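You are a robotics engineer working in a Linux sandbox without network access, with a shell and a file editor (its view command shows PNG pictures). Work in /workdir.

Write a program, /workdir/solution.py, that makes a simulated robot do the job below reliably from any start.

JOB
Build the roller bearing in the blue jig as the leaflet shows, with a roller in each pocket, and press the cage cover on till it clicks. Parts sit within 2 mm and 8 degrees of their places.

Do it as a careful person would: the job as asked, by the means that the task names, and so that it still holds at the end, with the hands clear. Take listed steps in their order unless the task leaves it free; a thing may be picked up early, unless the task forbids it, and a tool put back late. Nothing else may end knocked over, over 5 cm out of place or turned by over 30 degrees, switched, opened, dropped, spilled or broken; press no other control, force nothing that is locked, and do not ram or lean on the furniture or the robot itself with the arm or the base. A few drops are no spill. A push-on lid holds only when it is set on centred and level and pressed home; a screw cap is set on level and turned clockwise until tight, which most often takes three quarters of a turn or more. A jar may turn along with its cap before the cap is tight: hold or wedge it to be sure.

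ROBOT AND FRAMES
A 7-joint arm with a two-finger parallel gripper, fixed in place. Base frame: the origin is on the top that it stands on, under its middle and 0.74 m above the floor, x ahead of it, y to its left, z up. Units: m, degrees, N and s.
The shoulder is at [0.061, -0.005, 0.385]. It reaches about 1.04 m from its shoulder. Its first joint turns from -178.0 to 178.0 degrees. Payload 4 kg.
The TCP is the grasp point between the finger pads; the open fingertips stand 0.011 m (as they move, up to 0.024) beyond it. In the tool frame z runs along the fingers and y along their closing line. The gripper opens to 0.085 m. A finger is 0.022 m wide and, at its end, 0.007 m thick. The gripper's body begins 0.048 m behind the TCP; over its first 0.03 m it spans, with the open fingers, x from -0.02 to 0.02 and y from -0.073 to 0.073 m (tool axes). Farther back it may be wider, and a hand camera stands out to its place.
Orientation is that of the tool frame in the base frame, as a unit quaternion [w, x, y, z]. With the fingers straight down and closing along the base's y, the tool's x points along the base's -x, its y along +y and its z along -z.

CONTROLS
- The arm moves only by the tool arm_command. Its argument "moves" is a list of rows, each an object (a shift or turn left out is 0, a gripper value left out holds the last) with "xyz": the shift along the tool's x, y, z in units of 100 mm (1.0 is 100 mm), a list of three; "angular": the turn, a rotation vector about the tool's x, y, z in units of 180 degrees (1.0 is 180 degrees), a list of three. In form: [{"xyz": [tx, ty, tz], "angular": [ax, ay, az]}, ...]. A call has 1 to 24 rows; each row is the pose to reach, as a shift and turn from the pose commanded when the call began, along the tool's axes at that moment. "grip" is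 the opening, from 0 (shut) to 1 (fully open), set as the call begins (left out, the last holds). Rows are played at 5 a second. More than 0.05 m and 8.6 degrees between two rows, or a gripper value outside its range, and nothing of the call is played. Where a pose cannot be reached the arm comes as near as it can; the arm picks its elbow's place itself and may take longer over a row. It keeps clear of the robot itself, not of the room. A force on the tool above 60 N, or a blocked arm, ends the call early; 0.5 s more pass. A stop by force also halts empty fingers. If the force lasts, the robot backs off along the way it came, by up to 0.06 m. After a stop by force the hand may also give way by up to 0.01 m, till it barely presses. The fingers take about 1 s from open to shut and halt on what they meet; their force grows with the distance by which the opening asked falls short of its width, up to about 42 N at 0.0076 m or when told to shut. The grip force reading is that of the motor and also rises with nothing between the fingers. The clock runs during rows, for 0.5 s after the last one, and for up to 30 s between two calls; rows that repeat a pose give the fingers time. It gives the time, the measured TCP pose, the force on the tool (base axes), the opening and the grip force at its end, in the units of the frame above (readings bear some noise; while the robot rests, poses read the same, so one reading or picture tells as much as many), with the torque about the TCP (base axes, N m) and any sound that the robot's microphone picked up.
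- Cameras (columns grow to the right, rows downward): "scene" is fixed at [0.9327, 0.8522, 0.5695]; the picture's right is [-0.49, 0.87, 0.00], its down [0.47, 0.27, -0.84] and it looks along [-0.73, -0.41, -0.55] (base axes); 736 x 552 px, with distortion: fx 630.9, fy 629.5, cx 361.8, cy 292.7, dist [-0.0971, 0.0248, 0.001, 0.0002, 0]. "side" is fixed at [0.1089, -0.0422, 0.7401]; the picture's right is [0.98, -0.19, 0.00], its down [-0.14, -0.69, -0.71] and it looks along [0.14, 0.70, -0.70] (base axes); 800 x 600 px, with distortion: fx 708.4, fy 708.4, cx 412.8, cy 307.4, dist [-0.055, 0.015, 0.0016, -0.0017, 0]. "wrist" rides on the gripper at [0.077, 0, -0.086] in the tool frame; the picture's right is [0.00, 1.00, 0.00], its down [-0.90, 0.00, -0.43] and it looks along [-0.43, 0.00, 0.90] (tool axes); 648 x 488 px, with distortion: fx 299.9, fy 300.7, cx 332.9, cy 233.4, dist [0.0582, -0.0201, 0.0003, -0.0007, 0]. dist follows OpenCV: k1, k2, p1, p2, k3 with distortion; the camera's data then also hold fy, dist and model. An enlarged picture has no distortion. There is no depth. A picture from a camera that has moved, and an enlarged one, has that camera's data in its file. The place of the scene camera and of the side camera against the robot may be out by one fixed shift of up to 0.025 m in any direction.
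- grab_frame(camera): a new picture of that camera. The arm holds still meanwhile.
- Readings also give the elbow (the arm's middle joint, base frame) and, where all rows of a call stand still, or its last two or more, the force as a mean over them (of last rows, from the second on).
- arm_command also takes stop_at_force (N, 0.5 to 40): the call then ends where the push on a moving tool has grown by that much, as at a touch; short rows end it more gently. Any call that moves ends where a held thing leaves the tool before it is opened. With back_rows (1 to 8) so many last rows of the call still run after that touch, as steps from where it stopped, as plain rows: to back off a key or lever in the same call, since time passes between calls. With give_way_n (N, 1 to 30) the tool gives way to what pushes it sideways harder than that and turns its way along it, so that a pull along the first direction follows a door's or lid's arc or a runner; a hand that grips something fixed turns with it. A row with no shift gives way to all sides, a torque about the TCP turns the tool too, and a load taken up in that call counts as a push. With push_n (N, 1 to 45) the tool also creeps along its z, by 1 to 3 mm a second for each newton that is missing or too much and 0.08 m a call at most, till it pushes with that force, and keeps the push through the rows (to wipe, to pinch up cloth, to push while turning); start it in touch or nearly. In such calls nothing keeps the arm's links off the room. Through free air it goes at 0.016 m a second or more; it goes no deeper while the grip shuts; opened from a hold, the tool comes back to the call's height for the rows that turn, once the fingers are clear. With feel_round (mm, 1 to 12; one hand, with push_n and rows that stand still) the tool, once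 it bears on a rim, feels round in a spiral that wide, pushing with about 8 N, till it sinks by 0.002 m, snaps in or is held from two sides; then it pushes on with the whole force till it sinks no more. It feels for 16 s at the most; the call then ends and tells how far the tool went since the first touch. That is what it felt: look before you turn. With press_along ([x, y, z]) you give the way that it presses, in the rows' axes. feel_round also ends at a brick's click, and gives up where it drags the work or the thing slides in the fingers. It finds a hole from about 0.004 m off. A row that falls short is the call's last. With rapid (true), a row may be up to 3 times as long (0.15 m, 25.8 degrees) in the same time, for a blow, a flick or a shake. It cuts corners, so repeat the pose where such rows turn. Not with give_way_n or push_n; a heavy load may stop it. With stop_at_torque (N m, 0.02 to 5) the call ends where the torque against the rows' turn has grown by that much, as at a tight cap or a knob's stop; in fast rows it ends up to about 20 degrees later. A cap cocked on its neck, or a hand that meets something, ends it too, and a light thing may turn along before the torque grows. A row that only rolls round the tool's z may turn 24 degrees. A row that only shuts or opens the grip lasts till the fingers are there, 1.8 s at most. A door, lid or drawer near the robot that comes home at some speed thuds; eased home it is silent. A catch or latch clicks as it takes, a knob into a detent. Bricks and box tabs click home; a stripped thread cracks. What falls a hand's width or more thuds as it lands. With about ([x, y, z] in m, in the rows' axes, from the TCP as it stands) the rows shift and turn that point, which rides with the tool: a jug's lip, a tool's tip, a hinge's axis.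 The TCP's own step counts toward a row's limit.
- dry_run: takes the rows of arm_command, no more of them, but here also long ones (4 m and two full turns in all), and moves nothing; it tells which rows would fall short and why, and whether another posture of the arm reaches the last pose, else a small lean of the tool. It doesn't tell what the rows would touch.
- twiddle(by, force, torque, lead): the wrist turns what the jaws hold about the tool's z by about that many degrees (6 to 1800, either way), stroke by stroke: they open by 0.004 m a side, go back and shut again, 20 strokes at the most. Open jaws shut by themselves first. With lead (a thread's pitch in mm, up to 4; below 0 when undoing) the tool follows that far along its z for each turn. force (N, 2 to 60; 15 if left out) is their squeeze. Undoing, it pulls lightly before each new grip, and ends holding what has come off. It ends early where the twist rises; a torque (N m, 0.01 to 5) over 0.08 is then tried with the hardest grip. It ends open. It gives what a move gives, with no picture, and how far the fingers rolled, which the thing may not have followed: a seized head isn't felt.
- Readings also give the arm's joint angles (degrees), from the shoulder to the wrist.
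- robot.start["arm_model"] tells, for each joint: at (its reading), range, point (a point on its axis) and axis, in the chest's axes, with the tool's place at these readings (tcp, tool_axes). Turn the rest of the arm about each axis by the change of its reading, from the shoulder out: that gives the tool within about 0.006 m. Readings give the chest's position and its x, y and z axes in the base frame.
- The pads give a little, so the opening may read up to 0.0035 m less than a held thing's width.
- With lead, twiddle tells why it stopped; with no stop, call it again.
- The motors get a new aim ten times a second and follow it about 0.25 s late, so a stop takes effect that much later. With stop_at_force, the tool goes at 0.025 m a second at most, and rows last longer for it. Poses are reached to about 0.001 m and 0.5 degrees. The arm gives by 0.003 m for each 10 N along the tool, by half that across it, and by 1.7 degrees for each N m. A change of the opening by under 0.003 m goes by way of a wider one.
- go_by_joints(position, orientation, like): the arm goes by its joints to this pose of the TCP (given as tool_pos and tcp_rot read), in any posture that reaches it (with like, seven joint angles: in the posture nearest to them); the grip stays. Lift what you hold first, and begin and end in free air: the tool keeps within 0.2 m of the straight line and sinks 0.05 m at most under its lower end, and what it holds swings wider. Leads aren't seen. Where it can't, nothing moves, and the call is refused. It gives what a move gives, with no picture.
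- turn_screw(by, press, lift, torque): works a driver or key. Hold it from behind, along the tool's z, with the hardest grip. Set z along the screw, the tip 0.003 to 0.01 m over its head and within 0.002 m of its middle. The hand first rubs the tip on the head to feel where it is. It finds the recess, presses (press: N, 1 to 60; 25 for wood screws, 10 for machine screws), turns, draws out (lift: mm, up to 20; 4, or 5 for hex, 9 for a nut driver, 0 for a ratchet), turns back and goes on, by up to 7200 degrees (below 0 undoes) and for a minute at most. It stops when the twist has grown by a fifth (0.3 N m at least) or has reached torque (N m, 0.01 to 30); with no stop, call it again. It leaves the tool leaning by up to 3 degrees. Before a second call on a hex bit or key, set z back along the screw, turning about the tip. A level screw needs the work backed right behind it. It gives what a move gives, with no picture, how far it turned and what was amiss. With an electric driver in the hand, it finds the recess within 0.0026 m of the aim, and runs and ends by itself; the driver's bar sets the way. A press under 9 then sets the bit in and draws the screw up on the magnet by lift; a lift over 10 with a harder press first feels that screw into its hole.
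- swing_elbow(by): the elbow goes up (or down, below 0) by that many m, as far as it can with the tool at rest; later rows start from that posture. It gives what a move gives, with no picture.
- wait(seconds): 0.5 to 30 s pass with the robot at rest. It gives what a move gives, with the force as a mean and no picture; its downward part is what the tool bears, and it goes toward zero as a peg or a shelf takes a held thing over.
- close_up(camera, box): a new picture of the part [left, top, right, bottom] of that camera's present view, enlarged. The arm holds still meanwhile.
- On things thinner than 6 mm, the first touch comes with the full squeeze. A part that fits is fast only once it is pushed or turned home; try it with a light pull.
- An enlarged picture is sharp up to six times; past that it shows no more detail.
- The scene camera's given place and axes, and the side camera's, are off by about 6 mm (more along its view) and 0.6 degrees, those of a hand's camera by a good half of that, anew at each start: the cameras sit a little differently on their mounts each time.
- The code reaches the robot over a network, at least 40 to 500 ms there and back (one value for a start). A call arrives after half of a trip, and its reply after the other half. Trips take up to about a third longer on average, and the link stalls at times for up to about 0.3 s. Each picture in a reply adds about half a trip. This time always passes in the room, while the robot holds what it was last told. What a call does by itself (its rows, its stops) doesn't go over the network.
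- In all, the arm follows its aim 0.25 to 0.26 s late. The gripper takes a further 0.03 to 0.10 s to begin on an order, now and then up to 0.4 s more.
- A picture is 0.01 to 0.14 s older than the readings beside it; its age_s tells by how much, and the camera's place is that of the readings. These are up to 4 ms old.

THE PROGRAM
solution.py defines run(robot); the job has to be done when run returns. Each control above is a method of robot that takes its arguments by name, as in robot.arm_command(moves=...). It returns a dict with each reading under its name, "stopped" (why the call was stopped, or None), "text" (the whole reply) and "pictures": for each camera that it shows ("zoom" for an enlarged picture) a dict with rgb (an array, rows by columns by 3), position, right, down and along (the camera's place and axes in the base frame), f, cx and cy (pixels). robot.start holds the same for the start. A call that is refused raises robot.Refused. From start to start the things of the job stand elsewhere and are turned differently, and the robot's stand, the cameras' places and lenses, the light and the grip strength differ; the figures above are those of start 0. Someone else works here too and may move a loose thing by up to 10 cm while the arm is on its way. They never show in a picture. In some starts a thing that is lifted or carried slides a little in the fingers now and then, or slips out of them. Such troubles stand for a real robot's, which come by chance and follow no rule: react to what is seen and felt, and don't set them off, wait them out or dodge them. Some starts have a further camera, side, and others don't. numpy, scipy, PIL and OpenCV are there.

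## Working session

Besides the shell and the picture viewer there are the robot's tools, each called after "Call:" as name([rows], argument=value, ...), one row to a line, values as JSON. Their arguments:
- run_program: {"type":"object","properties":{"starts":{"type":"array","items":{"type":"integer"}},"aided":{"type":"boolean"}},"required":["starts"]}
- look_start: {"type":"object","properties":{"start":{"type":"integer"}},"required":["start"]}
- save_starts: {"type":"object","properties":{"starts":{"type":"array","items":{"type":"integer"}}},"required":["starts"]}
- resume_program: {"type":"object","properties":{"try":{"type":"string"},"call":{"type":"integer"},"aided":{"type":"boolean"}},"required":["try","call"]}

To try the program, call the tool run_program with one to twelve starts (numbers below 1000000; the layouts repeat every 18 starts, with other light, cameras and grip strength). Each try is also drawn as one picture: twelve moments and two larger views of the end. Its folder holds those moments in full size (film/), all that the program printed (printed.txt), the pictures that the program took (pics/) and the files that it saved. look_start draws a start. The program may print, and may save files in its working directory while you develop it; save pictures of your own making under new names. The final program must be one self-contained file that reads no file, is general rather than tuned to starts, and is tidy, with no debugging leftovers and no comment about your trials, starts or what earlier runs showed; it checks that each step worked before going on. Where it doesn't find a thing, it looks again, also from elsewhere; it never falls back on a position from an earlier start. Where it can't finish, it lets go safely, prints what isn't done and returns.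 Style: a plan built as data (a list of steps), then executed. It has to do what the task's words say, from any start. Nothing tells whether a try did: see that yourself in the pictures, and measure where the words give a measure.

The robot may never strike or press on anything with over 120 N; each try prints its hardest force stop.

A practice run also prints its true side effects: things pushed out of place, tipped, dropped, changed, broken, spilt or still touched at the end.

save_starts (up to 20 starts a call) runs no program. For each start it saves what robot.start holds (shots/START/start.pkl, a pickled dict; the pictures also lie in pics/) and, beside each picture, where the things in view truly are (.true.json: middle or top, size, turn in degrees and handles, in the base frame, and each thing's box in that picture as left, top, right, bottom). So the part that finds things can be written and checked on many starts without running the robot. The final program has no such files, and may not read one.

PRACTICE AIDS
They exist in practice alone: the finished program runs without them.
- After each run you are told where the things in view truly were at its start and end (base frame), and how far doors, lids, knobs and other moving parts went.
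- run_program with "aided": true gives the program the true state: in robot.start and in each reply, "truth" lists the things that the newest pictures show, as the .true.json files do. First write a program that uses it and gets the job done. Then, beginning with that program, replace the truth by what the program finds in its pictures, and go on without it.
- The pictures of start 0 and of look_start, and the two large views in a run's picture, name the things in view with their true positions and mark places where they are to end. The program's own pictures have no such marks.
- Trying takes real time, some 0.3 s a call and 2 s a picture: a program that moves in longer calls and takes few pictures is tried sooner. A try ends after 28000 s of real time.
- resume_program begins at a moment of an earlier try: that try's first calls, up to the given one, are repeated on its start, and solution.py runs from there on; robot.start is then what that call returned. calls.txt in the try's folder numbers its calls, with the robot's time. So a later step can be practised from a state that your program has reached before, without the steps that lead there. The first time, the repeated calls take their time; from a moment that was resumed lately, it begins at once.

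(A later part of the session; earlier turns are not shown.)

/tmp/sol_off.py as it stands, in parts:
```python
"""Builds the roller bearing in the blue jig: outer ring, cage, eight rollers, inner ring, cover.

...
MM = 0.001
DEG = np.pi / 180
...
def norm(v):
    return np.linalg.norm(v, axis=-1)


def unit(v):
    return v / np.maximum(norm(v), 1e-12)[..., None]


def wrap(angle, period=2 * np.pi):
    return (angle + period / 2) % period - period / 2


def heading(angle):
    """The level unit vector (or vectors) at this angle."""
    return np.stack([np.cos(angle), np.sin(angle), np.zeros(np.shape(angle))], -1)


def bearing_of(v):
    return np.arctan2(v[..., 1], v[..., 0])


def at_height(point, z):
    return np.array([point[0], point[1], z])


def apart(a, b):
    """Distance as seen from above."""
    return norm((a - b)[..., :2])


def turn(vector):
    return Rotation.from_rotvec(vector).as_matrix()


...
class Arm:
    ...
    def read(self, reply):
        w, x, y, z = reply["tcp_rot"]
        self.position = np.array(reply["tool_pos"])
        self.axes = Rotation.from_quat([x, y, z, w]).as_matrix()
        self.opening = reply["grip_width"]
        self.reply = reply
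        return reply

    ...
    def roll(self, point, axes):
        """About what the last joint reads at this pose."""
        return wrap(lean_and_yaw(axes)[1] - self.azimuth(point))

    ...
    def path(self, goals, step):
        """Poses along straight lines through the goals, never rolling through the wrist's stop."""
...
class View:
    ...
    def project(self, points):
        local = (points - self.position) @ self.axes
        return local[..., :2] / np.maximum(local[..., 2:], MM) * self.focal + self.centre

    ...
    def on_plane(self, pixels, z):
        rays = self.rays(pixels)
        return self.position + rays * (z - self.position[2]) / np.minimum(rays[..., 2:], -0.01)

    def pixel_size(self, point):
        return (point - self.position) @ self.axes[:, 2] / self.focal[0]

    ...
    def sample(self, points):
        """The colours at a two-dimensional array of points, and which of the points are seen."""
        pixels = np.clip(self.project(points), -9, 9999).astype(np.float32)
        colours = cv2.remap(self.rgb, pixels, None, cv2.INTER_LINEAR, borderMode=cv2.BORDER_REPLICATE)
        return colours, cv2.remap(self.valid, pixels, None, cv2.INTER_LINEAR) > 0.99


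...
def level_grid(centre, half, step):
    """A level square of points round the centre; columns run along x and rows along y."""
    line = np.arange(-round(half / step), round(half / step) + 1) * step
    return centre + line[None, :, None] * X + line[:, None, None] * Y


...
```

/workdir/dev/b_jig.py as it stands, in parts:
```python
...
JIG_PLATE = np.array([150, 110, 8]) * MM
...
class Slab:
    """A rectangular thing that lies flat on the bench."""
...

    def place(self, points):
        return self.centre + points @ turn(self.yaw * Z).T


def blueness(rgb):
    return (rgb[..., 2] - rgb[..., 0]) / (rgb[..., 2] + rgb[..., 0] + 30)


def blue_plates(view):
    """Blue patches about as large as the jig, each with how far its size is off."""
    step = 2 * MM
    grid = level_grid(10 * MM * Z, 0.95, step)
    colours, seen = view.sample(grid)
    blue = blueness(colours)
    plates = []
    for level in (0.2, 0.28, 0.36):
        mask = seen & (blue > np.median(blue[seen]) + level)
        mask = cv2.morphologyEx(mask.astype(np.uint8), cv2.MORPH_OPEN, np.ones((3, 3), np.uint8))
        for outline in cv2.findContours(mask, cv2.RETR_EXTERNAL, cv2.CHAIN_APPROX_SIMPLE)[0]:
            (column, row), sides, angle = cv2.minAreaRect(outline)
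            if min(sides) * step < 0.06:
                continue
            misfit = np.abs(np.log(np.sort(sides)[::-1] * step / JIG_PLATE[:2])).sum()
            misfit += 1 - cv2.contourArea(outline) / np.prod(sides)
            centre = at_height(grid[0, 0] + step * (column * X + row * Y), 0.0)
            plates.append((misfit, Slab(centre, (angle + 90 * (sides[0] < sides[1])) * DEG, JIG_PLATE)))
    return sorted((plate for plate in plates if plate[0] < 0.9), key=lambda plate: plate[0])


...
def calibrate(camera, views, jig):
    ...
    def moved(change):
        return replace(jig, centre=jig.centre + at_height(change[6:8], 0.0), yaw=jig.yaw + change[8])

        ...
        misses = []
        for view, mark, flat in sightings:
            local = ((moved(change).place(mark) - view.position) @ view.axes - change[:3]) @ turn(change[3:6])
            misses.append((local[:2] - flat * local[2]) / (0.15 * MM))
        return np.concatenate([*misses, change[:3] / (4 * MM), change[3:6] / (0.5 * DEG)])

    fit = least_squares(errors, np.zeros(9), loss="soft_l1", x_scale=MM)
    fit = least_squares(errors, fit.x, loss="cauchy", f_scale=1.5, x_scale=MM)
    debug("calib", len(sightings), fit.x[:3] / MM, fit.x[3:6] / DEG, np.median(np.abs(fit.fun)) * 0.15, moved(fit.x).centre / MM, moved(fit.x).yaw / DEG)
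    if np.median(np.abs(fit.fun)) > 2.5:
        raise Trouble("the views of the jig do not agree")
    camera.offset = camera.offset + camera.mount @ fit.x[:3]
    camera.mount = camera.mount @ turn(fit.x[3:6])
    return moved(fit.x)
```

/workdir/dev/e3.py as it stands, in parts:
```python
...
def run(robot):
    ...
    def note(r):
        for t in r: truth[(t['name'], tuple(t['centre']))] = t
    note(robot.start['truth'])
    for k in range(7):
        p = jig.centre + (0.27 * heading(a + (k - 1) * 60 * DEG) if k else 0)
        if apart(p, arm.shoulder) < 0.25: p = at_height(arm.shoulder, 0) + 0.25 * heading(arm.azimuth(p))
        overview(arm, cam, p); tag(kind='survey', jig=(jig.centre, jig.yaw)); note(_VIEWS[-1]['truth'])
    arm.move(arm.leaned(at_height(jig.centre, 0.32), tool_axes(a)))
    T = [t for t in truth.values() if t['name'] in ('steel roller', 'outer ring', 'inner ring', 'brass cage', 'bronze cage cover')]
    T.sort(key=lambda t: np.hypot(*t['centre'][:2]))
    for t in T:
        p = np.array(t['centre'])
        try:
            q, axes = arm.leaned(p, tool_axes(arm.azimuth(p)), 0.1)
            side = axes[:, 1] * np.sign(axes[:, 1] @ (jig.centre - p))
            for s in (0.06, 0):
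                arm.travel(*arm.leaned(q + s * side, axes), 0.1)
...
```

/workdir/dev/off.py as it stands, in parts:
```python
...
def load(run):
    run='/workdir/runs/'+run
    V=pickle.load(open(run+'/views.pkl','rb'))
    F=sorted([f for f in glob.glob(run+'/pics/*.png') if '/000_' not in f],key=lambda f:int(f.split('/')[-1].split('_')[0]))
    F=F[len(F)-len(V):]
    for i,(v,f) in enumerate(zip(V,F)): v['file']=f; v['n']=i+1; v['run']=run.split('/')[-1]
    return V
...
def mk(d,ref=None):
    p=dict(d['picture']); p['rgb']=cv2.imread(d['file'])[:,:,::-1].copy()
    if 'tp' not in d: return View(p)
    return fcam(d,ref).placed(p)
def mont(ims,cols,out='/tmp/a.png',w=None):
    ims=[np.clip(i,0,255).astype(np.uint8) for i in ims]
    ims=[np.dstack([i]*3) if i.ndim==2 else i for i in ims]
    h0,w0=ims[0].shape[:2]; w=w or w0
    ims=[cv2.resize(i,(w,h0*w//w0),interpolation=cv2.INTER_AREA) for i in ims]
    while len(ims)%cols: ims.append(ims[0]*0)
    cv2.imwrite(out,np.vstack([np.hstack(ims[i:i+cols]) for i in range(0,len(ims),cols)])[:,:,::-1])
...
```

View /tmp/a.png

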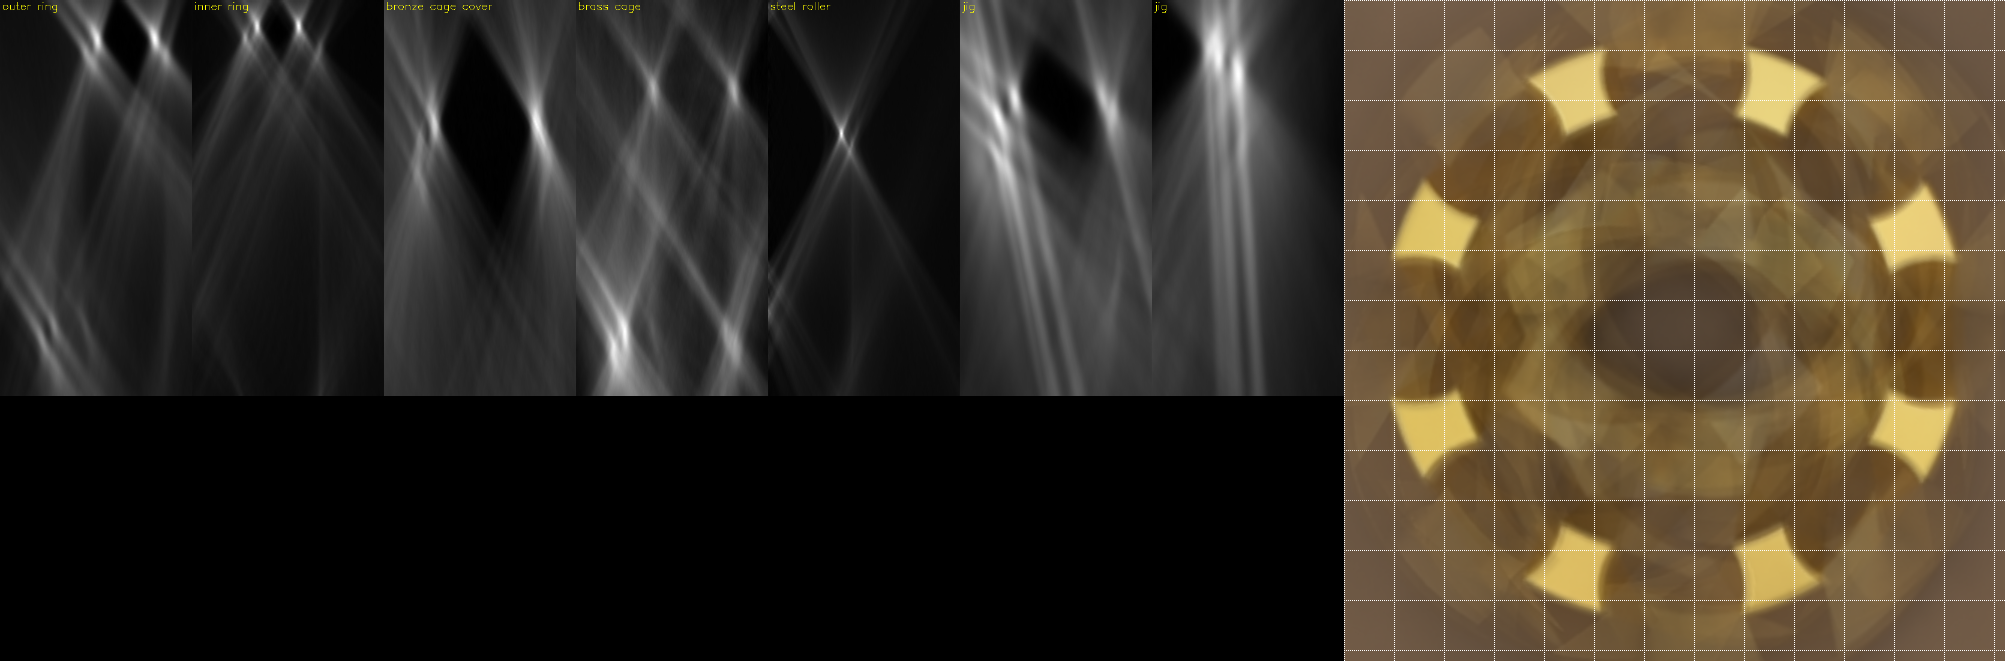

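```bash
cd /workdir; sed -i 's/JIG_PLATE = .*/JIG_PLATE = np.array([146, 106, 8]) * MM/; s/JIG_MARKS = .*/JIG_MARKS = np.array([[0, 0, 24.8], [64, 44, 10.6], [-64, 44, 10.6], [-64, -44, 10.6], [64, -44, 10.6]]) * MM/' dev/b_jig.py
cat > dev/c_parts.py <<'E'

# ---------------------------------------------------------------- the parts and how they look

@dataclass(frozen=True)
class Kind:
    name: str
    radius: float
    height: float
    face: tuple      # inner and outer radius of the flat top
    seat: float      # height of its foot in the finished bearing
    bite: float      # how far down from its top the fingers hold it
    tint: tuple      # mix of log red, green and blue in which the top stands out


OUTER_RING = Kind("outer ring", 39.8 * MM, 28 * MM, (34.1 * MM, 38.85 * MM), 20 * MM, 16 * MM, (0, 0.3, 0.7))
CAGE = Kind("cage", 29.1 * MM, 24 * MM, (22.45 * MM, 29.1 * MM), 20 * MM, 6 * MM, (0.3, 1.2, -1.2))
ROLLER = Kind("roller", 7 * MM, 20 * MM, (0, 6.1 * MM), 24 * MM, 8 * MM, (0.2, 0.3, 0.5))
INNER_RING = Kind("inner ring", 18.6 * MM, 33 * MM, (13.4 * MM, 16.85 * MM), 20 * MM, 8 * MM, (0, 0.3, 0.7))
COVER = Kind("cage cover", 29.1 * MM, 6 * MM, (20.15 * MM, 28.65 * MM), 44 * MM, 4.5 * MM, (2.5, -3, 0.5))
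KINDS = (OUTER_RING, CAGE, ROLLER, INNER_RING, COVER)
POCKETS = 8
POCKET_ANGLE = 2 * np.pi / POCKETS
PITCH_RADIUS = 25.85 * MM
POCKET_RADIUS = 7.3 * MM


@dataclass(eq=False)
class Part:
    """A part's middle and axes; its own z runs along its axis."""
    kind: Kind
    centre: np.ndarray
    axes: np.ndarray
    match: float = 0.0

    @property
    def axis(self):
        return self.axes[:, 2]

    @property
    def lying(self):
        return abs(self.axis[2]) < 0.7

    @property
    def foot(self):
        return self.centre - self.axis * self.kind.height / 2

    @property
    def half_height(self):
        return abs(self.axis[2]) * self.kind.height / 2 + norm(self.axis[:2]) * self.kind.radius

    def carried(self, position, axes):
        """Takes it from the frame of this pose to the base frame."""
        return replace(self, centre=position + axes @ self.centre, axes=axes @ self.axes)

    def relative_to(self, position, axes):
        return self.carried(-position @ axes, axes.T)


def standing(kind, foot, yaw=0.0):
    return Part(kind, foot + kind.height / 2 * Z, turn(yaw * Z))


def lying(kind, foot, yaw):
    return Part(kind, foot + kind.radius * Z, turn(yaw * Z) @ turn(90 * DEG * Y))


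def spokes(count):
    return heading(np.arange(count) * 2 * np.pi / count)


def face_edges(kind):
    """Points, outward normals and tangents along the edges of the flat top, in the part's frame."""
    inner, outer = kind.face
    out = spokes(48 if kind is ROLLER else 192 if kind is CAGE else 96)
    points, normals = out * outer, out
    if inner:
        points, normals = np.vstack([points, out * inner]), np.vstack([out, -out])
    if kind is CAGE:
        pockets = PITCH_RADIUS * spokes(POCKETS)
        solid = norm(points[:, None] - pockets).min(1) > POCKET_RADIUS + 0.5 * MM
        walls = (pockets[:, None] + POCKET_RADIUS * spokes(48)).reshape(-1, 3)
        within = (norm(walls) > inner + 0.5 * MM) & (norm(walls) < outer - 0.5 * MM)
        points = np.vstack([points[solid], walls[within]])
        normals = np.vstack([normals[solid], -np.tile(spokes(48), (POCKETS, 1))[within]])
    return points + kind.height / 2 * Z, normals, np.cross(Z, normals)


def silhouette(kind, eye):
    """The same along the outline of the part's body as seen from the eye."""
    chamfer = 0.9 * MM
    half = kind.height / 2 - chamfer
    out = spokes(48)
    edges = []
    for end in (-1, 1):
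        facing = out @ eye > kind.radius
        rim = out[~facing if end * eye[2] > half else facing]
        for radius, z, used in ((kind.radius, half, False), (kind.radius - chamfer, half + chamfer, True)):
            points = rim * radius + end * z * Z
            bevel_seen = np.sum((rim + end * Z) * (eye - points), 1) > 0
            keep = (bevel_seen == (end * eye[2] <= half)) == used
            tangents = np.cross(Z, rim[keep])
            normals = unit(np.cross(tangents, eye - points[keep]))
            edges.append((points[keep], normals * np.sign(np.sum(normals * points[keep], 1))[:, None], tangents))
        side = heading(bearing_of(eye) + end * np.arccos(min(kind.radius / norm(eye[:2]), 1)))
        line = np.linspace(-half, half, 20)[:, None] * Z
        edges.append((kind.radius * side + line, np.tile(side, (20, 1)), np.tile(Z, (20, 1))))
    return tuple(np.vstack(column) for column in zip(*edges))


def edges_of(part, view, body=False):
    """The edges by which the part is measured in this view, in the base frame."""
    eye = (view.position - part.centre) @ part.axes
    sets = [silhouette(part.kind, eye)] if body else []
    if not body or abs(unit(eye)[2]) > 0.35:
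        flip = np.array([1, 1, -1 if body and eye[2] < 0 else 1])
        sets.append([column * flip for column in face_edges(part.kind)])
    points, normals, tangents = (np.vstack(column) @ part.axes.T for column in zip(*sets))
    return points + part.centre, normals, tangents


def stamp(offsets, weights, step):
    """A correlation kernel with the weights spread round these level offsets."""
    half = int(np.abs(offsets[:, :2]).max() / step) + 2
    kernel = np.zeros((2 * half + 1, 2 * half + 1), np.float32)
    cell, share = np.divmod(offsets[:, :2] / step + half, 1)
    for corner in product((0, 1), repeat=2):
        column, row = (cell + corner).astype(int).T
        np.add.at(kernel, (row, column), weights * np.prod(1 - np.abs(share - corner), 1) / len(offsets))
    return kernel


def correlate(images, offsets, weights, step):
    return sum(cv2.filter2D(image.astype(np.float32), -1, stamp(offsets, weight, step), borderType=cv2.BORDER_CONSTANT)
               for image, weight in zip(images, weights))


def gradients(image):
    return cv2.Scharr(image, -1, 1, 0, scale=1 / 32), cv2.Scharr(image, -1, 0, 1, scale=1 / 32)


def face_map(view, kind, grid, step):
    """How much the top of such a part shows at each point of the grid, and how much of it is in view."""
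    colours, seen = view.sample(grid)
    tint = np.log(colours + 12) @ np.array(kind.tint, np.float32)
    if kind is CAGE:
        offsets = np.vstack([radius * MM * spokes(64) for radius in (23, 27, 9, 40)])
        score = correlate([tint], offsets, [np.repeat([2, 2, -2, -2], 64)], step)
        return np.minimum(score, 1), correlate([seen], offsets, [1], step)
    offsets, normals, _ = face_edges(kind)
    gx, gy = gradients(tint)
    scale = -1.0 * seen / (np.hypot(gx, gy) + 0.04)
    return correlate([gx * scale, gy * scale], offsets, normals.T, step), correlate([seen], offsets, [1], step)


def steel_map(view, kind, grid, step):
    """The same for any small patch that is paler than all round it, as a lying part is."""
    colours, seen = view.sample(grid)
    pale = cv2.GaussianBlur(np.log(colours.min(2) + 12), (0, 0), 0.35 * kind.radius / step)
    width = int(2.6 * kind.radius / step) | 1
    score = cv2.morphologyEx(pale, cv2.MORPH_TOPHAT, cv2.getStructuringElement(cv2.MORPH_ELLIPSE, (width, width)))
    offsets = 0.85 * kind.height * spokes(48)
    around = cv2.dilate(score, (stamp(offsets, 1, step) > 0).astype(np.uint8))
    return np.tanh(1.5 * (score - 0.5 * around)), correlate([seen], offsets, [1], step)


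def peaks(views, scorer, kind, centre, half, step=1.5 * MM):
    """The places on a level square where the views together score best, as (score, point)."""
    grid = level_grid(centre, half, step).astype(np.float32)
    total, weights = np.zeros((2, *grid.shape[:2]))
    for view in views:
        coarse = view.sample(grid[::8, ::8])[1] & (unit(view.position - grid[::8, ::8])[..., 2] > 0.6)
        if coarse.any():
            window = tuple(slice(max(8 * i.min() - 8, 0), 8 * i.max() + 9) for i in np.nonzero(coarse))
            score, seen = scorer(view, kind, grid[window], step)
            weight = (seen > 0.97) * unit(view.position - grid[window])[..., 2] ** 3
            total[window] += weight * score
            weights[window] += weight
    score = total / (weights + 0.4)
    best = (score == ndimage.maximum_filter(score, int(2 * kind.radius / step))) & (score > 0.1)
    return sorted(zip(score[best], grid[best].astype(float)), key=lambda peak: -peak[0])


def slide(views, guesses, reach, body=False, step=0.3 * MM):
    """Slides guesses that share one middle over a level square and returns the best match."""
    kind, centre = guesses[0].kind, guesses[0].centre
    level = centre[2] + (0 if body else kind.height / 2)
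    grid = level_grid(at_height(centre, level), reach + kind.radius + (kind.height if body else 2 * MM), step)
    scores = np.zeros((len(guesses), *grid.shape[:2]))
    for view in views:
        colours, seen = view.sample(grid)
        gx, gy = gradients(np.log(cv2.GaussianBlur(colours, (0, 0), 0.8) + 12))
        xx, yy, xy = (gx * gx).sum(2), (gy * gy).sum(2), (gx * gy).sum(2)
        scale = seen / (xx + yy + 0.08 * np.sqrt(xx + yy) + 1e-5)
        for score, guess in zip(scores, guesses):
            points, _, tangents = edges_of(guess, view, body)
            flat = view.on_plane(view.project(points), level)
            angle = 2 * bearing_of(view.on_plane(view.project(points + 0.1 * MM * tangents), level) - flat)
            score -= correlate([(xx - yy) * scale, 2 * xy * scale], flat - centre,
                               [np.cos(angle), np.sin(angle)], step) / len(views)
    scores[:, apart(grid, centre) > reach] = -1
    index, row, column = np.unravel_index(scores.argmax(), scores.shape)
    return replace(guesses[index], centre=at_height(grid[row, column], centre[2]), match=scores.max())


def nearest_edges(view, points, normals, window):
    """Along each normal: the way to the clearest edge within the window, its strength, and if it is in view."""
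    step = min(0.5 * view.pixel_size(points.mean(0)), window / 4)
    ways = np.arange(-int(window / step) - 4, int(window / step) + 5) * step
    colours, seen = view.sample(points[:, None] + ways[:, None] * normals[:, None])
    slope = norm(ndimage.gaussian_filter1d(colours, 1.5, axis=1, order=1))
    slope *= view.pixel_size(points.mean(0)) / step / (colours.mean((1, 2))[:, None] + 25)
    crest = (slope >= np.roll(slope, 1, 1)) & (slope > np.roll(slope, -1, 1)) & (np.abs(ways) <= window)
    best = np.clip((slope * crest * (1 - 0.5 * (ways / window) ** 2)).argmax(1), 1, len(ways) - 2)
    each = np.arange(len(points))
    before, peak, after = (slope[each, best + i] for i in (-1, 0, 1))
    between = np.clip((after - before) / np.maximum(4 * peak - 2 * before - 2 * after, 1e-9), -1, 1)
    return ways[best] + step * between, peak * crest[each, best], seen[each, best] & seen[:, len(ways) // 2]


def refine(views, part, slack, frame=np.eye(3), body=False, windows=(1.2, 0.8, 0.5, 0.4)):
    """Fits the part's pose to the edges in the views.

    `slack` is how far it may be off along (mm) and about (degrees) the frame's axes. The match is
    the share of its visible edges that are found where the pose has them.
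    """
    slack = np.array(slack) * np.repeat([MM, DEG], 3)
    spent = np.zeros(6)
    for window in windows:
        slopes, misses, trust = [], [], []
        for view in views:
            points, normals, tangents = edges_of(part, view, body)
            way, strength, seen = nearest_edges(view, points, normals, window * MM)
            across = unit(np.cross(points - view.position, tangents))
            slopes.append(np.hstack([across @ frame, np.cross(points - part.centre, across) @ frame])[seen] * slack)
            misses.append((way * np.sum(across * normals, 1))[seen])
            trust.append(np.clip((strength[seen] - 0.015) / 0.04, 0, 1))
        slopes, misses, trust = np.vstack(slopes), np.concatenate(misses), np.concatenate(trust)
        if len(misses) < 12:
            return replace(part, match=0.0)
        change = np.zeros(6)
        for spread in np.geomspace(window / 2, 0.07, 8) * MM:
            weight = trust / (1 + ((misses - slopes @ change) / spread) ** 2) / (0.2 * MM) ** 2
            change = np.linalg.solve(slopes.T * weight @ slopes + np.eye(6), slopes.T * weight @ misses - spent)
        spent += change
        shift, spin = (change * slack).reshape(2, 3) @ frame.T
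        match = np.mean(trust * (np.abs(misses - slopes @ change) < 0.15 * MM))
        part = Part(part.kind, part.centre + shift, turn(spin) @ part.axes, match)
    return part

E
cat > dev/t_surv.py.txt <<'E'
import sys,time; sys.path.insert(0,'dev')
from off import *
NM={'outer ring':OUTER_RING,'brass cage':CAGE,'steel roller':ROLLER,'inner ring':INNER_RING,'bronze cage cover':COVER}
for r in sys.argv[1:]:
    L=load(r.split('/')[-1]); D=[d for d in L if d['kind']=='survey']; V=[mk(d) for d in D]; c=D[0]['jig'][0]
    T=[d['thing'] for d in L if d['kind']=='close'][::2]; t0=time.time(); print(r)
    for sc,k,z in ((face_map,OUTER_RING,28),(face_map,CAGE,10),(face_map,INNER_RING,33),(face_map,COVER,20),(face_map,ROLLER,20),(face_map,ROLLER,28),(steel_map,ROLLER,15)):
        P=peaks(V,sc,k,at_height(c,z*MM),.55)
        tt=[t for t in T if NM[t['name']] is k]
        good=[max([s for s,p in P if apart(p,np.array(t['centre']))<.006],default=0) for t in tt if sc is steel_map or k is not ROLLER or abs(t['foot_top_z'][1]-z*MM)<.002]
        bad=[(round(float(s),2),(p-c)[:2].round(2).tolist()) for s,p in P if min(apart(p,np.array(t['centre']))-t['size'][0]/2 for t in (T if k is ROLLER else tt))>.006 and apart(p,c)>.04][:3]
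        if good: print('  ',k.name,z,np.array(good),bad)
    print(time.time()-t0)
E
python3 dev/t_surv.py.txt runs/006*
```

```text
runs/006_start0
   outer ring 28 [0.67] [(0.17, [0.25, 0.23]), (0.16, [-0.16, 0.31]), (0.12, [0.21, 0.09])]
   cage 10 [0.56] [(0.16, [0.25, 0.23]), (0.16, [-0.14, 0.32]), (0.15, [-0.16, 0.27])]
   inner ring 33 [0.61] [(0.19, [-0.41, 0.26]), (0.17, [-0.43, 0.27]), (0.15, [-0.3, 0.24])]
   cage cover 20 [0.33] [(0.17, [-0.29, 0.14]), (0.15, [-0.07, -0.18]), (0.13, [-0.19, -0.12])]
   roller 20 [0.73 0.68 0.72 0.63 0.71 0.7  0.63] [(0.4, [-0.14, 0.3]), (0.39, [-0.54, 0.22]), (0.39, [-0.35, -0.33])]
   roller 15 [0.7  0.6  0.65 0.69 0.62 0.64 0.7  0.44] [(0.6, [-0.31, -0.27]), (0.44, [-0.42, 0.27]), (0.41, [-0.31, 0.31])]
2.8981986045837402
runs/006_start1
   outer ring 28 [0.74] [(0.16, [0.36, -0.01]), (0.1, [0.2, 0.45]), (0.1, [0.22, 0.27])]
   cage 10 [0.54] [(0.21, [0.37, 0.01]), (0.17, [-0.06, 0.04]), (0.16, [0.37, 0.37])]
   inner ring 33 [0.45] [(0.2, [0.19, 0.27]), (0.17, [-0.07, 0.35]), (0.17, [0.19, 0.44])]
   cage cover 20 [0.33] [(0.16, [0.2, 0.45]), (0.15, [-0.03, -0.14]), (0.14, [-0.04, 0.14])]
   roller 20 [0.72 0.72 0.67 0.64 0.67 0.52] [(0.38, [0.33, -0.02]), (0.36, [0.33, -0.01]), (0.36, [0.4, 0.02])]
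   roller 28 [0.63 0.59] [(0.42, [0.33, -0.01]), (0.37, [-0.05, 0.52]), (0.36, [0.39, -0.03])]
   roller 15 [0.72 0.71 0.29 0.67 0.35 0.69 0.7  0.46] [(0.55, [-0.41, 0.02]), (0.43, [-0.04, 0.53]), (0.42, [-0.19, 0.37])]
3.065364122390747
runs/006_start12
   outer ring 28 [0.75] [(0.13, [-0.37, -0.06])]
   cage 10 [0.56] [(0.19, [-0.06, -0.04]), (0.16, [0.1, 0.28]), (0.15, [-0.0, 0.3])]
   inner ring 33 [0.58] [(0.21, [0.12, 0.28]), (0.17, [0.05, 0.48]), (0.16, [0.06, 0.45])]
   cage cover 20 [0.34] [(0.13, [0.11, 0.3]), (0.13, [-0.09, 0.31]), (0.13, [0.07, 0.45])]
   roller 20 [0.63 0.67 0.65 0.56 0.64 0.45 0.44] [(0.44, [-0.34, -0.07]), (0.36, [-0.27, 0.45]), (0.34, [0.31, 0.03])]
   roller 28 [0.67] [(0.41, [-0.33, -0.06]), (0.37, [-0.27, 0.45]), (0.36, [-0.1, 0.3])]
   roller 15 [0.23 0.61 0.63 0.57 0.47 0.59 0.44 0.42] [(0.46, [-0.34, -0.07]), (0.46, [-0.52, -0.04]), (0.41, [-0.53, 0.05])]
2.857388973236084
runs/006_start13
   outer ring 28 [0.52] [(0.16, [0.38, 0.07]), (0.12, [0.18, 0.32]), (0.11, [0.4, 0.42])]
   cage 10 [0.51] [(0.2, [0.4, 0.1]), (0.16, [0.18, 0.31]), (0.15, [0.07, 0.04])]
   inner ring 33 [0.47] [(0.16, [-0.53, -0.05]), (0.16, [-0.41, 0.03]), (0.16, [0.39, 0.09])]
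   cage cover 20 [0] [(0.21, [-0.21, -0.01]), (0.15, [-0.03, 0.31]), (0.15, [-0.06, -0.15])]
   roller 20 [0.63 0.61 0.65 0.65 0.59 0.62 0.62 0.54] [(0.36, [-0.27, 0.39]), (0.35, [-0.05, 0.28]), (0.34, [-0.41, 0.02])]
   roller 15 [0.62 0.59 0.64 0.62 0.6  0.58 0.65 0.46] [(0.58, [-0.41, 0.02]), (0.39, [-0.2, 0.53]), (0.36, [0.43, 0.37])]
2.8395538330078125
runs/006_start15
   outer ring 28 [0.7] [(0.16, [0.39, -0.06]), (0.13, [0.2, 0.31]), (0.1, [-0.08, 0.28])]
   cage 10 [0.59] [(0.18, [0.23, 0.3]), (0.15, [0.16, 0.33]), (0.15, [0.23, 0.34])]
   inner ring 33 [0.53] [(0.2, [0.39, -0.06]), (0.15, [0.01, 0.39]), (0.15, [0.28, -0.03])]
   cage cover 20 [0.28] [(0.18, [-0.29, -0.17]), (0.14, [0.12, 0.32]), (0.14, [-0.19, -0.02])]
   roller 20 [0.67 0.7  0.65 0.66 0.6  0.66 0.63 0.47] [(0.42, [-0.18, 0.39]), (0.4, [-0.11, 0.47]), (0.38, [0.36, -0.07])]
   roller 15 [0.66 0.7  0.61 0.63 0.53 0.68 0.54 0.38] [(0.61, [-0.41, 0.03]), (0.48, [-0.07, 0.53]), (0.45, [-0.1, 0.49])]
2.7678651809692383
runs/006_start17
   outer ring 28 [0.67] [(0.14, [-0.09, 0.36]), (0.12, [0.32, -0.13]), (0.11, [-0.17, 0.22])]
   cage 10 [0.6] [(0.16, [0.06, 0.23]), (0.15, [-0.11, 0.03]), (0.13, [0.1, 0.19])]
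   inner ring 33 [0.52] [(0.17, [0.29, 0.04]), (0.15, [0.37, 0.37]), (0.14, [0.29, -0.0])]
   cage cover 20 [0.44] [(0.19, [-0.28, -0.12]), (0.11, [-0.07, 0.21]), (0.11, [-0.12, -0.12])]
   roller 20 [0.69 0.7  0.65 0.65 0.68 0.62 0.63 0.47] [(0.4, [-0.09, 0.37]), (0.38, [-0.4, 0.03]), (0.37, [-0.1, 0.37])]
   roller 15 [0.68 0.67 0.65 0.66 0.68 0.66 0.65 0.44] [(0.61, [-0.41, 0.03]), (0.37, [0.38, 0.39]), (0.36, [-0.25, 0.34])]
2.973308801651001
runs/006_start3
   outer ring 28 [0.66] [(0.14, [0.37, 0.04]), (0.11, [0.15, 0.39]), (0.11, [0.05, 0.45])]
   cage 10 [0.6] [(0.24, [0.45, 0.37]), (0.16, [0.06, 0.45]), (0.16, [0.19, 0.35])]
   inner ring 33 [0.61] [(0.19, [0.37, 0.06]), (0.19, [-0.52, -0.04]), (0.17, [-0.05, 0.29])]
   cage cover 20 [0.41] [(0.18, [-0.14, 0.16]), (0.14, [-0.19, -0.09]), (0.12, [-0.05, 0.31])]
   roller 20 [0.62 0.63 0.62 0.62 0.61 0.59 0.46] [(0.41, [0.34, 0.04]), (0.37, [-0.06, 0.3]), (0.35, [-0.46, 0.02])]
   roller 28 [0.66] [(0.43, [0.34, 0.04]), (0.43, [-0.06, 0.3]), (0.34, [-0.46, 0.02])]
   roller 15 [0.42 0.7  0.67 0.7  0.66 0.67 0.65 0.4 ] [(0.52, [-0.41, 0.02]), (0.45, [-0.52, -0.04]), (0.43, [-0.02, 0.53])]
3.0224781036376953
runs/006_start5
   outer ring 28 [0.69] [(0.11, [-0.25, 0.38]), (0.11, [0.21, 0.36]), (0.1, [-0.2, 0.38])]
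   cage 10 [0.7] [(0.17, [0.25, 0.24]), (0.16, [0.06, 0.04]), (0.15, [0.18, 0.24])]
   inner ring 33 [0.55] [(0.2, [0.19, 0.38]), (0.19, [0.21, 0.22]), (0.18, [0.28, 0.01])]
   cage cover 20 [0.42] [(0.17, [0.21, 0.38]), (0.16, [-0.11, -0.02]), (0.13, [-0.13, 0.1])]
   roller 20 [0.73 0.73 0.71 0.68 0.65 0.55 0.49] [(0.37, [-0.04, 0.38]), (0.36, [0.35, -0.12]), (0.36, [0.22, 0.22])]
   roller 28 [0.66] [(0.39, [-0.03, 0.36]), (0.38, [0.01, 0.38]), (0.37, [0.06, 0.38])]
   roller 15 [0.74 0.31 0.78 0.71 0.75 0.72 0.5  0.51] [(0.61, [-0.41, 0.03]), (0.45, [-0.01, 0.38]), (0.43, [0.01, 0.4])]
3.052955150604248
runs/006_start8
   outer ring 28 [0.66] [(0.13, [0.39, -0.07]), (0.12, [0.09, 0.2]), (0.1, [0.12, 0.27])]
   cage 10 [0.66] [(0.17, [0.08, 0.25]), (0.15, [-0.02, 0.27]), (0.15, [0.04, 0.26])]
   inner ring 33 [0.66] [(0.18, [0.27, -0.0]), (0.18, [0.09, 0.26]), (0.16, [0.39, -0.08])]
   cage cover 20 [0.3] [(0.16, [-0.12, -0.01]), (0.13, [0.1, 0.27]), (0.11, [0.12, 0.23])]
   roller 20 [0.75 0.66 0.71 0.7  0.68 0.66 0.48] [(0.39, [-0.41, 0.03]), (0.36, [-0.08, 0.48]), (0.35, [-0.06, 0.48])]
   roller 15 [0.7  0.74 0.68 0.66 0.62 0.61 0.62 0.41] [(0.62, [-0.41, 0.03]), (0.59, [-0.47, 0.03]), (0.41, [-0.24, 0.52])]
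3.146925210952759
runs/006_start9
   outer ring 28 [0.59] [(0.17, [0.39, -0.1]), (0.12, [0.0, 0.48])]
   cage 10 [0.62] [(0.17, [0.12, 0.32]), (0.17, [0.38, 0.37]), (0.17, [0.2, 0.28])]
   inner ring 33 [0.37] [(0.19, [-0.52, -0.04]), (0.19, [0.39, -0.11]), (0.18, [0.38, 0.37])]
   cage cover 20 [0.39] [(0.15, [0.13, 0.49]), (0.15, [-0.06, -0.23]), (0.14, [0.16, 0.28])]
   roller 20 [0.52 0.48 0.43 0.46 0.44 0.45 0.44 0.  ] [(0.45, [0.43, -0.09]), (0.37, [-0.08, 0.54]), (0.36, [0.36, -0.13])]
   roller 15 [0.63 0.62 0.58 0.63 0.53 0.62 0.57 0.  ] [(0.53, [-0.4, 0.02]), (0.48, [-0.16, 0.5]), (0.45, [-0.52, -0.03])]
3.0264182090759277
```

```bash
cd /workdir; python3 - <<'E'
import re
s=open('dev/c_parts.py').read()
s=s.replace('''    face: tuple      # inner and outer radius of the flat top
    seat: float      # height of its foot in the finished bearing
    bite: float      # how far down from its top the fingers hold it
    tint: tuple      # mix of log red, green and blue in which the top stands out
''','''    face: tuple = ()         # inner and outer radius of a round part's flat top
    seat: float = 0.0        # height of its foot in the finished bearing
    bite: float = 0.0        # how far down from its top the fingers hold it
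    tint: tuple = (1, 0, 0)  # mix of log red, green and blue in which its top stands out
    sides: tuple = ()        # length and width of a rectangular thing
''')
s=s.replace('''KINDS = (OUTER_RING, CAGE, ROLLER, INNER_RING, COVER)
''','''JIG = Kind("jig", 90 * MM, 8 * MM, sides=(146 * MM, 106 * MM))
BOARD = Kind("drilled board", 102 * MM, 16 * MM, sides=(179 * MM, 95 * MM))
BLOCK = Kind("ribbed block", 50 * MM, 6 * MM, sides=(80 * MM, 60 * MM))
RIBS = Kind("ribs of the block", 35 * MM, 14 * MM, sides=(38 * MM, 60 * MM))
NEST = Kind("nest of the jig", 50 * MM, 25 * MM)
BOLT = Kind("bolt of the jig", 6.5 * MM, 13 * MM)
''')
s=s.replace('''    inner, outer = kind.face
    out = spokes(48 if''','''    if kind.sides:
        normals = np.repeat(spokes(4), 40, axis=0)
        tangents = np.cross(Z, normals)
        along = np.tile(np.linspace(-0.95, 0.95, 40), 4)[:, None]
        return (normals + along * tangents + Z) * [*kind.sides, kind.height] / 2, normals, tangents
    inner, outer = kind.face
    out = spokes(48 if''')
s=s.replace('''    def carried(self''','''    def place(self, points):
        """Takes points measured from its foot, along its axes, to the base frame."""
        return self.foot + points @ self.axes.T

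    def beside(self, points):
        """How far the points are from its outline, seen from above; below zero inside."""
        if self.kind.sides:
            return (np.abs((points - self.centre) @ self.axes[:, :2]) - np.array(self.kind.sides) / 2).max(-1)
        return apart(points, self.centre) - (self.kind.height * 0.6 if self.lying else self.kind.radius)

    def carried(self''')
open('dev/b_parts.py','w').write(s)
s=open('dev/b_jig.py').read()
s=re.sub(r'@dataclass\nclass Slab:.*?\n\n\ndef blueness','def blueness',s,flags=re.S)
s=s.replace("JIG_PLATE = np.array([146, 106, 8]) * MM\n","").replace('JIG_PLATE[:2]','JIG.sides').replace("Slab(centre, (angle + 90 * (sides[0] < sides[1])) * DEG, JIG_PLATE)","standing(JIG, centre, (angle + 90 * (sides[0] < sides[1])) * DEG)")
s=s.replace("yaw=jig.yaw + change[8])","axes=turn(change[8] * Z) @ jig.axes)").replace("moved(fit.x).yaw","bearing_of(moved(fit.x).axes[:, 0])")
open('dev/c_jig.py','w').write(s)
E
rm dev/c_parts.py dev/b_jig.py
cat > /tmp/c.py <<'E'
import sys,time; sys.path.insert(0,'dev')
from off import *
NM={'outer ring':OUTER_RING,'brass cage':CAGE,'steel roller':ROLLER,'inner ring':INNER_RING,'bronze cage cover':COVER}
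ims=[]
R={}
for r in sorted(glob.glob('runs/006*')):
    L=load(r.split('/')[-1]); D=[d for d in L if d['kind']=='close']
    for a,b in zip(D[::2],D[1::2]):
        t=a['thing'];k=NM[t['name']]; V=[mk(a),mk(b)]; c=np.array(t['centre']); f=at_height(c+[.004,-.003,0],t['foot_top_z'][0]); t0=time.time()
        g=slide(V,[standing(k,f,y*DEG) for y in (range(0,45,2) if k is CAGE else [0])],.012)
        p=refine(V,g,(2,2,2,1,1,3)); row=[g.match,p.match,*((p.centre-c)/MM),np.arccos(p.axis[2])/DEG,wrap(bearing_of(p.axes[:,0])/DEG-t['yaw'],45)*(k is CAGE),time.time()-t0]
        if k is ROLLER:
            g=slide(V,[lying(k,f,y*DEG) for y in range(0,180,6)],.012,True); q=refine(V,g,(2,2,1,5,5,5),body=True); row+=[g.match,q.match]
            if t['tilt']:
                print(r,np.array(row),(q.centre-c)/MM,q.axis)
                for v in V:
                    im=v.rgb.copy()
                    for u in v.project(edges_of(q,v,True)[0]): cv2.circle(im,tuple(np.round(u).astype(int).tolist()),1,(255,0,0),-1)
                    ims.append(im[120:360,200:440])
                continue
        R.setdefault(k.name,[]).append(row)
for k,v in R.items(): print(k);print(np.min(v,0));print(np.mean(v,0));print(np.max(v,0))
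mont(ims,4,w=400)
E
python3 /tmp/c.py
```

```text
runs/006_start0 [ 0.2   0.28  6.76  5.28  4.29  0.09 -0.    0.01  0.54  0.73] [-0.08 -0.02  0.47] [ 1.    0.09 -0.01]
runs/006_start8 [0.18 0.27 3.17 5.34 0.88 0.16 0.   0.02 0.56 0.81] [-0.21 -0.4  -0.37] [ 0.04  1.   -0.  ]
outer ring
[ 0.66  0.52 -1.   -1.1  -0.79  0.15  0.    0.06]
[ 0.73  0.73 -0.27  0.07 -0.36  0.55  0.    0.07]
[ 0.8   0.99  0.52  0.71 -0.13  1.55  0.    0.07]
inner ring
[ 0.55  0.55 -1.12 -0.56 -1.43  0.2   0.    0.03]
[ 0.73  0.72 -0.15  0.14 -0.73  0.5   0.    0.03]
[0.8  0.92 0.48 1.02 0.13 1.1  0.   0.03]
roller
[ 0.4   0.33 -1.53 -0.97 -3.41  0.02  0.    0.01  0.18  0.08]
[ 0.73  0.72 -0.07 -0.1  -0.08  0.27  0.    0.02  0.23  0.19]
[0.85 1.   1.79 1.34 3.83 1.17 0.   0.02 0.33 0.32]
cage
[ 0.6   0.48 -0.86 -1.4  -1.66  0.08 -0.87  0.41]
[ 0.67  0.64 -0.02 -0.22 -0.19  0.58 -0.1   0.44]
[0.76 0.95 0.73 0.77 1.06 1.71 0.78 0.46]
cage cover
[ 0.48  0.55 -0.98 -0.89 -1.34  0.25  0.    0.04]
[ 0.64  0.65  0.04  0.2  -0.09  0.87  0.    0.05]
[0.74 0.91 2.32 1.9  1.69 2.38 0.   0.05]
```

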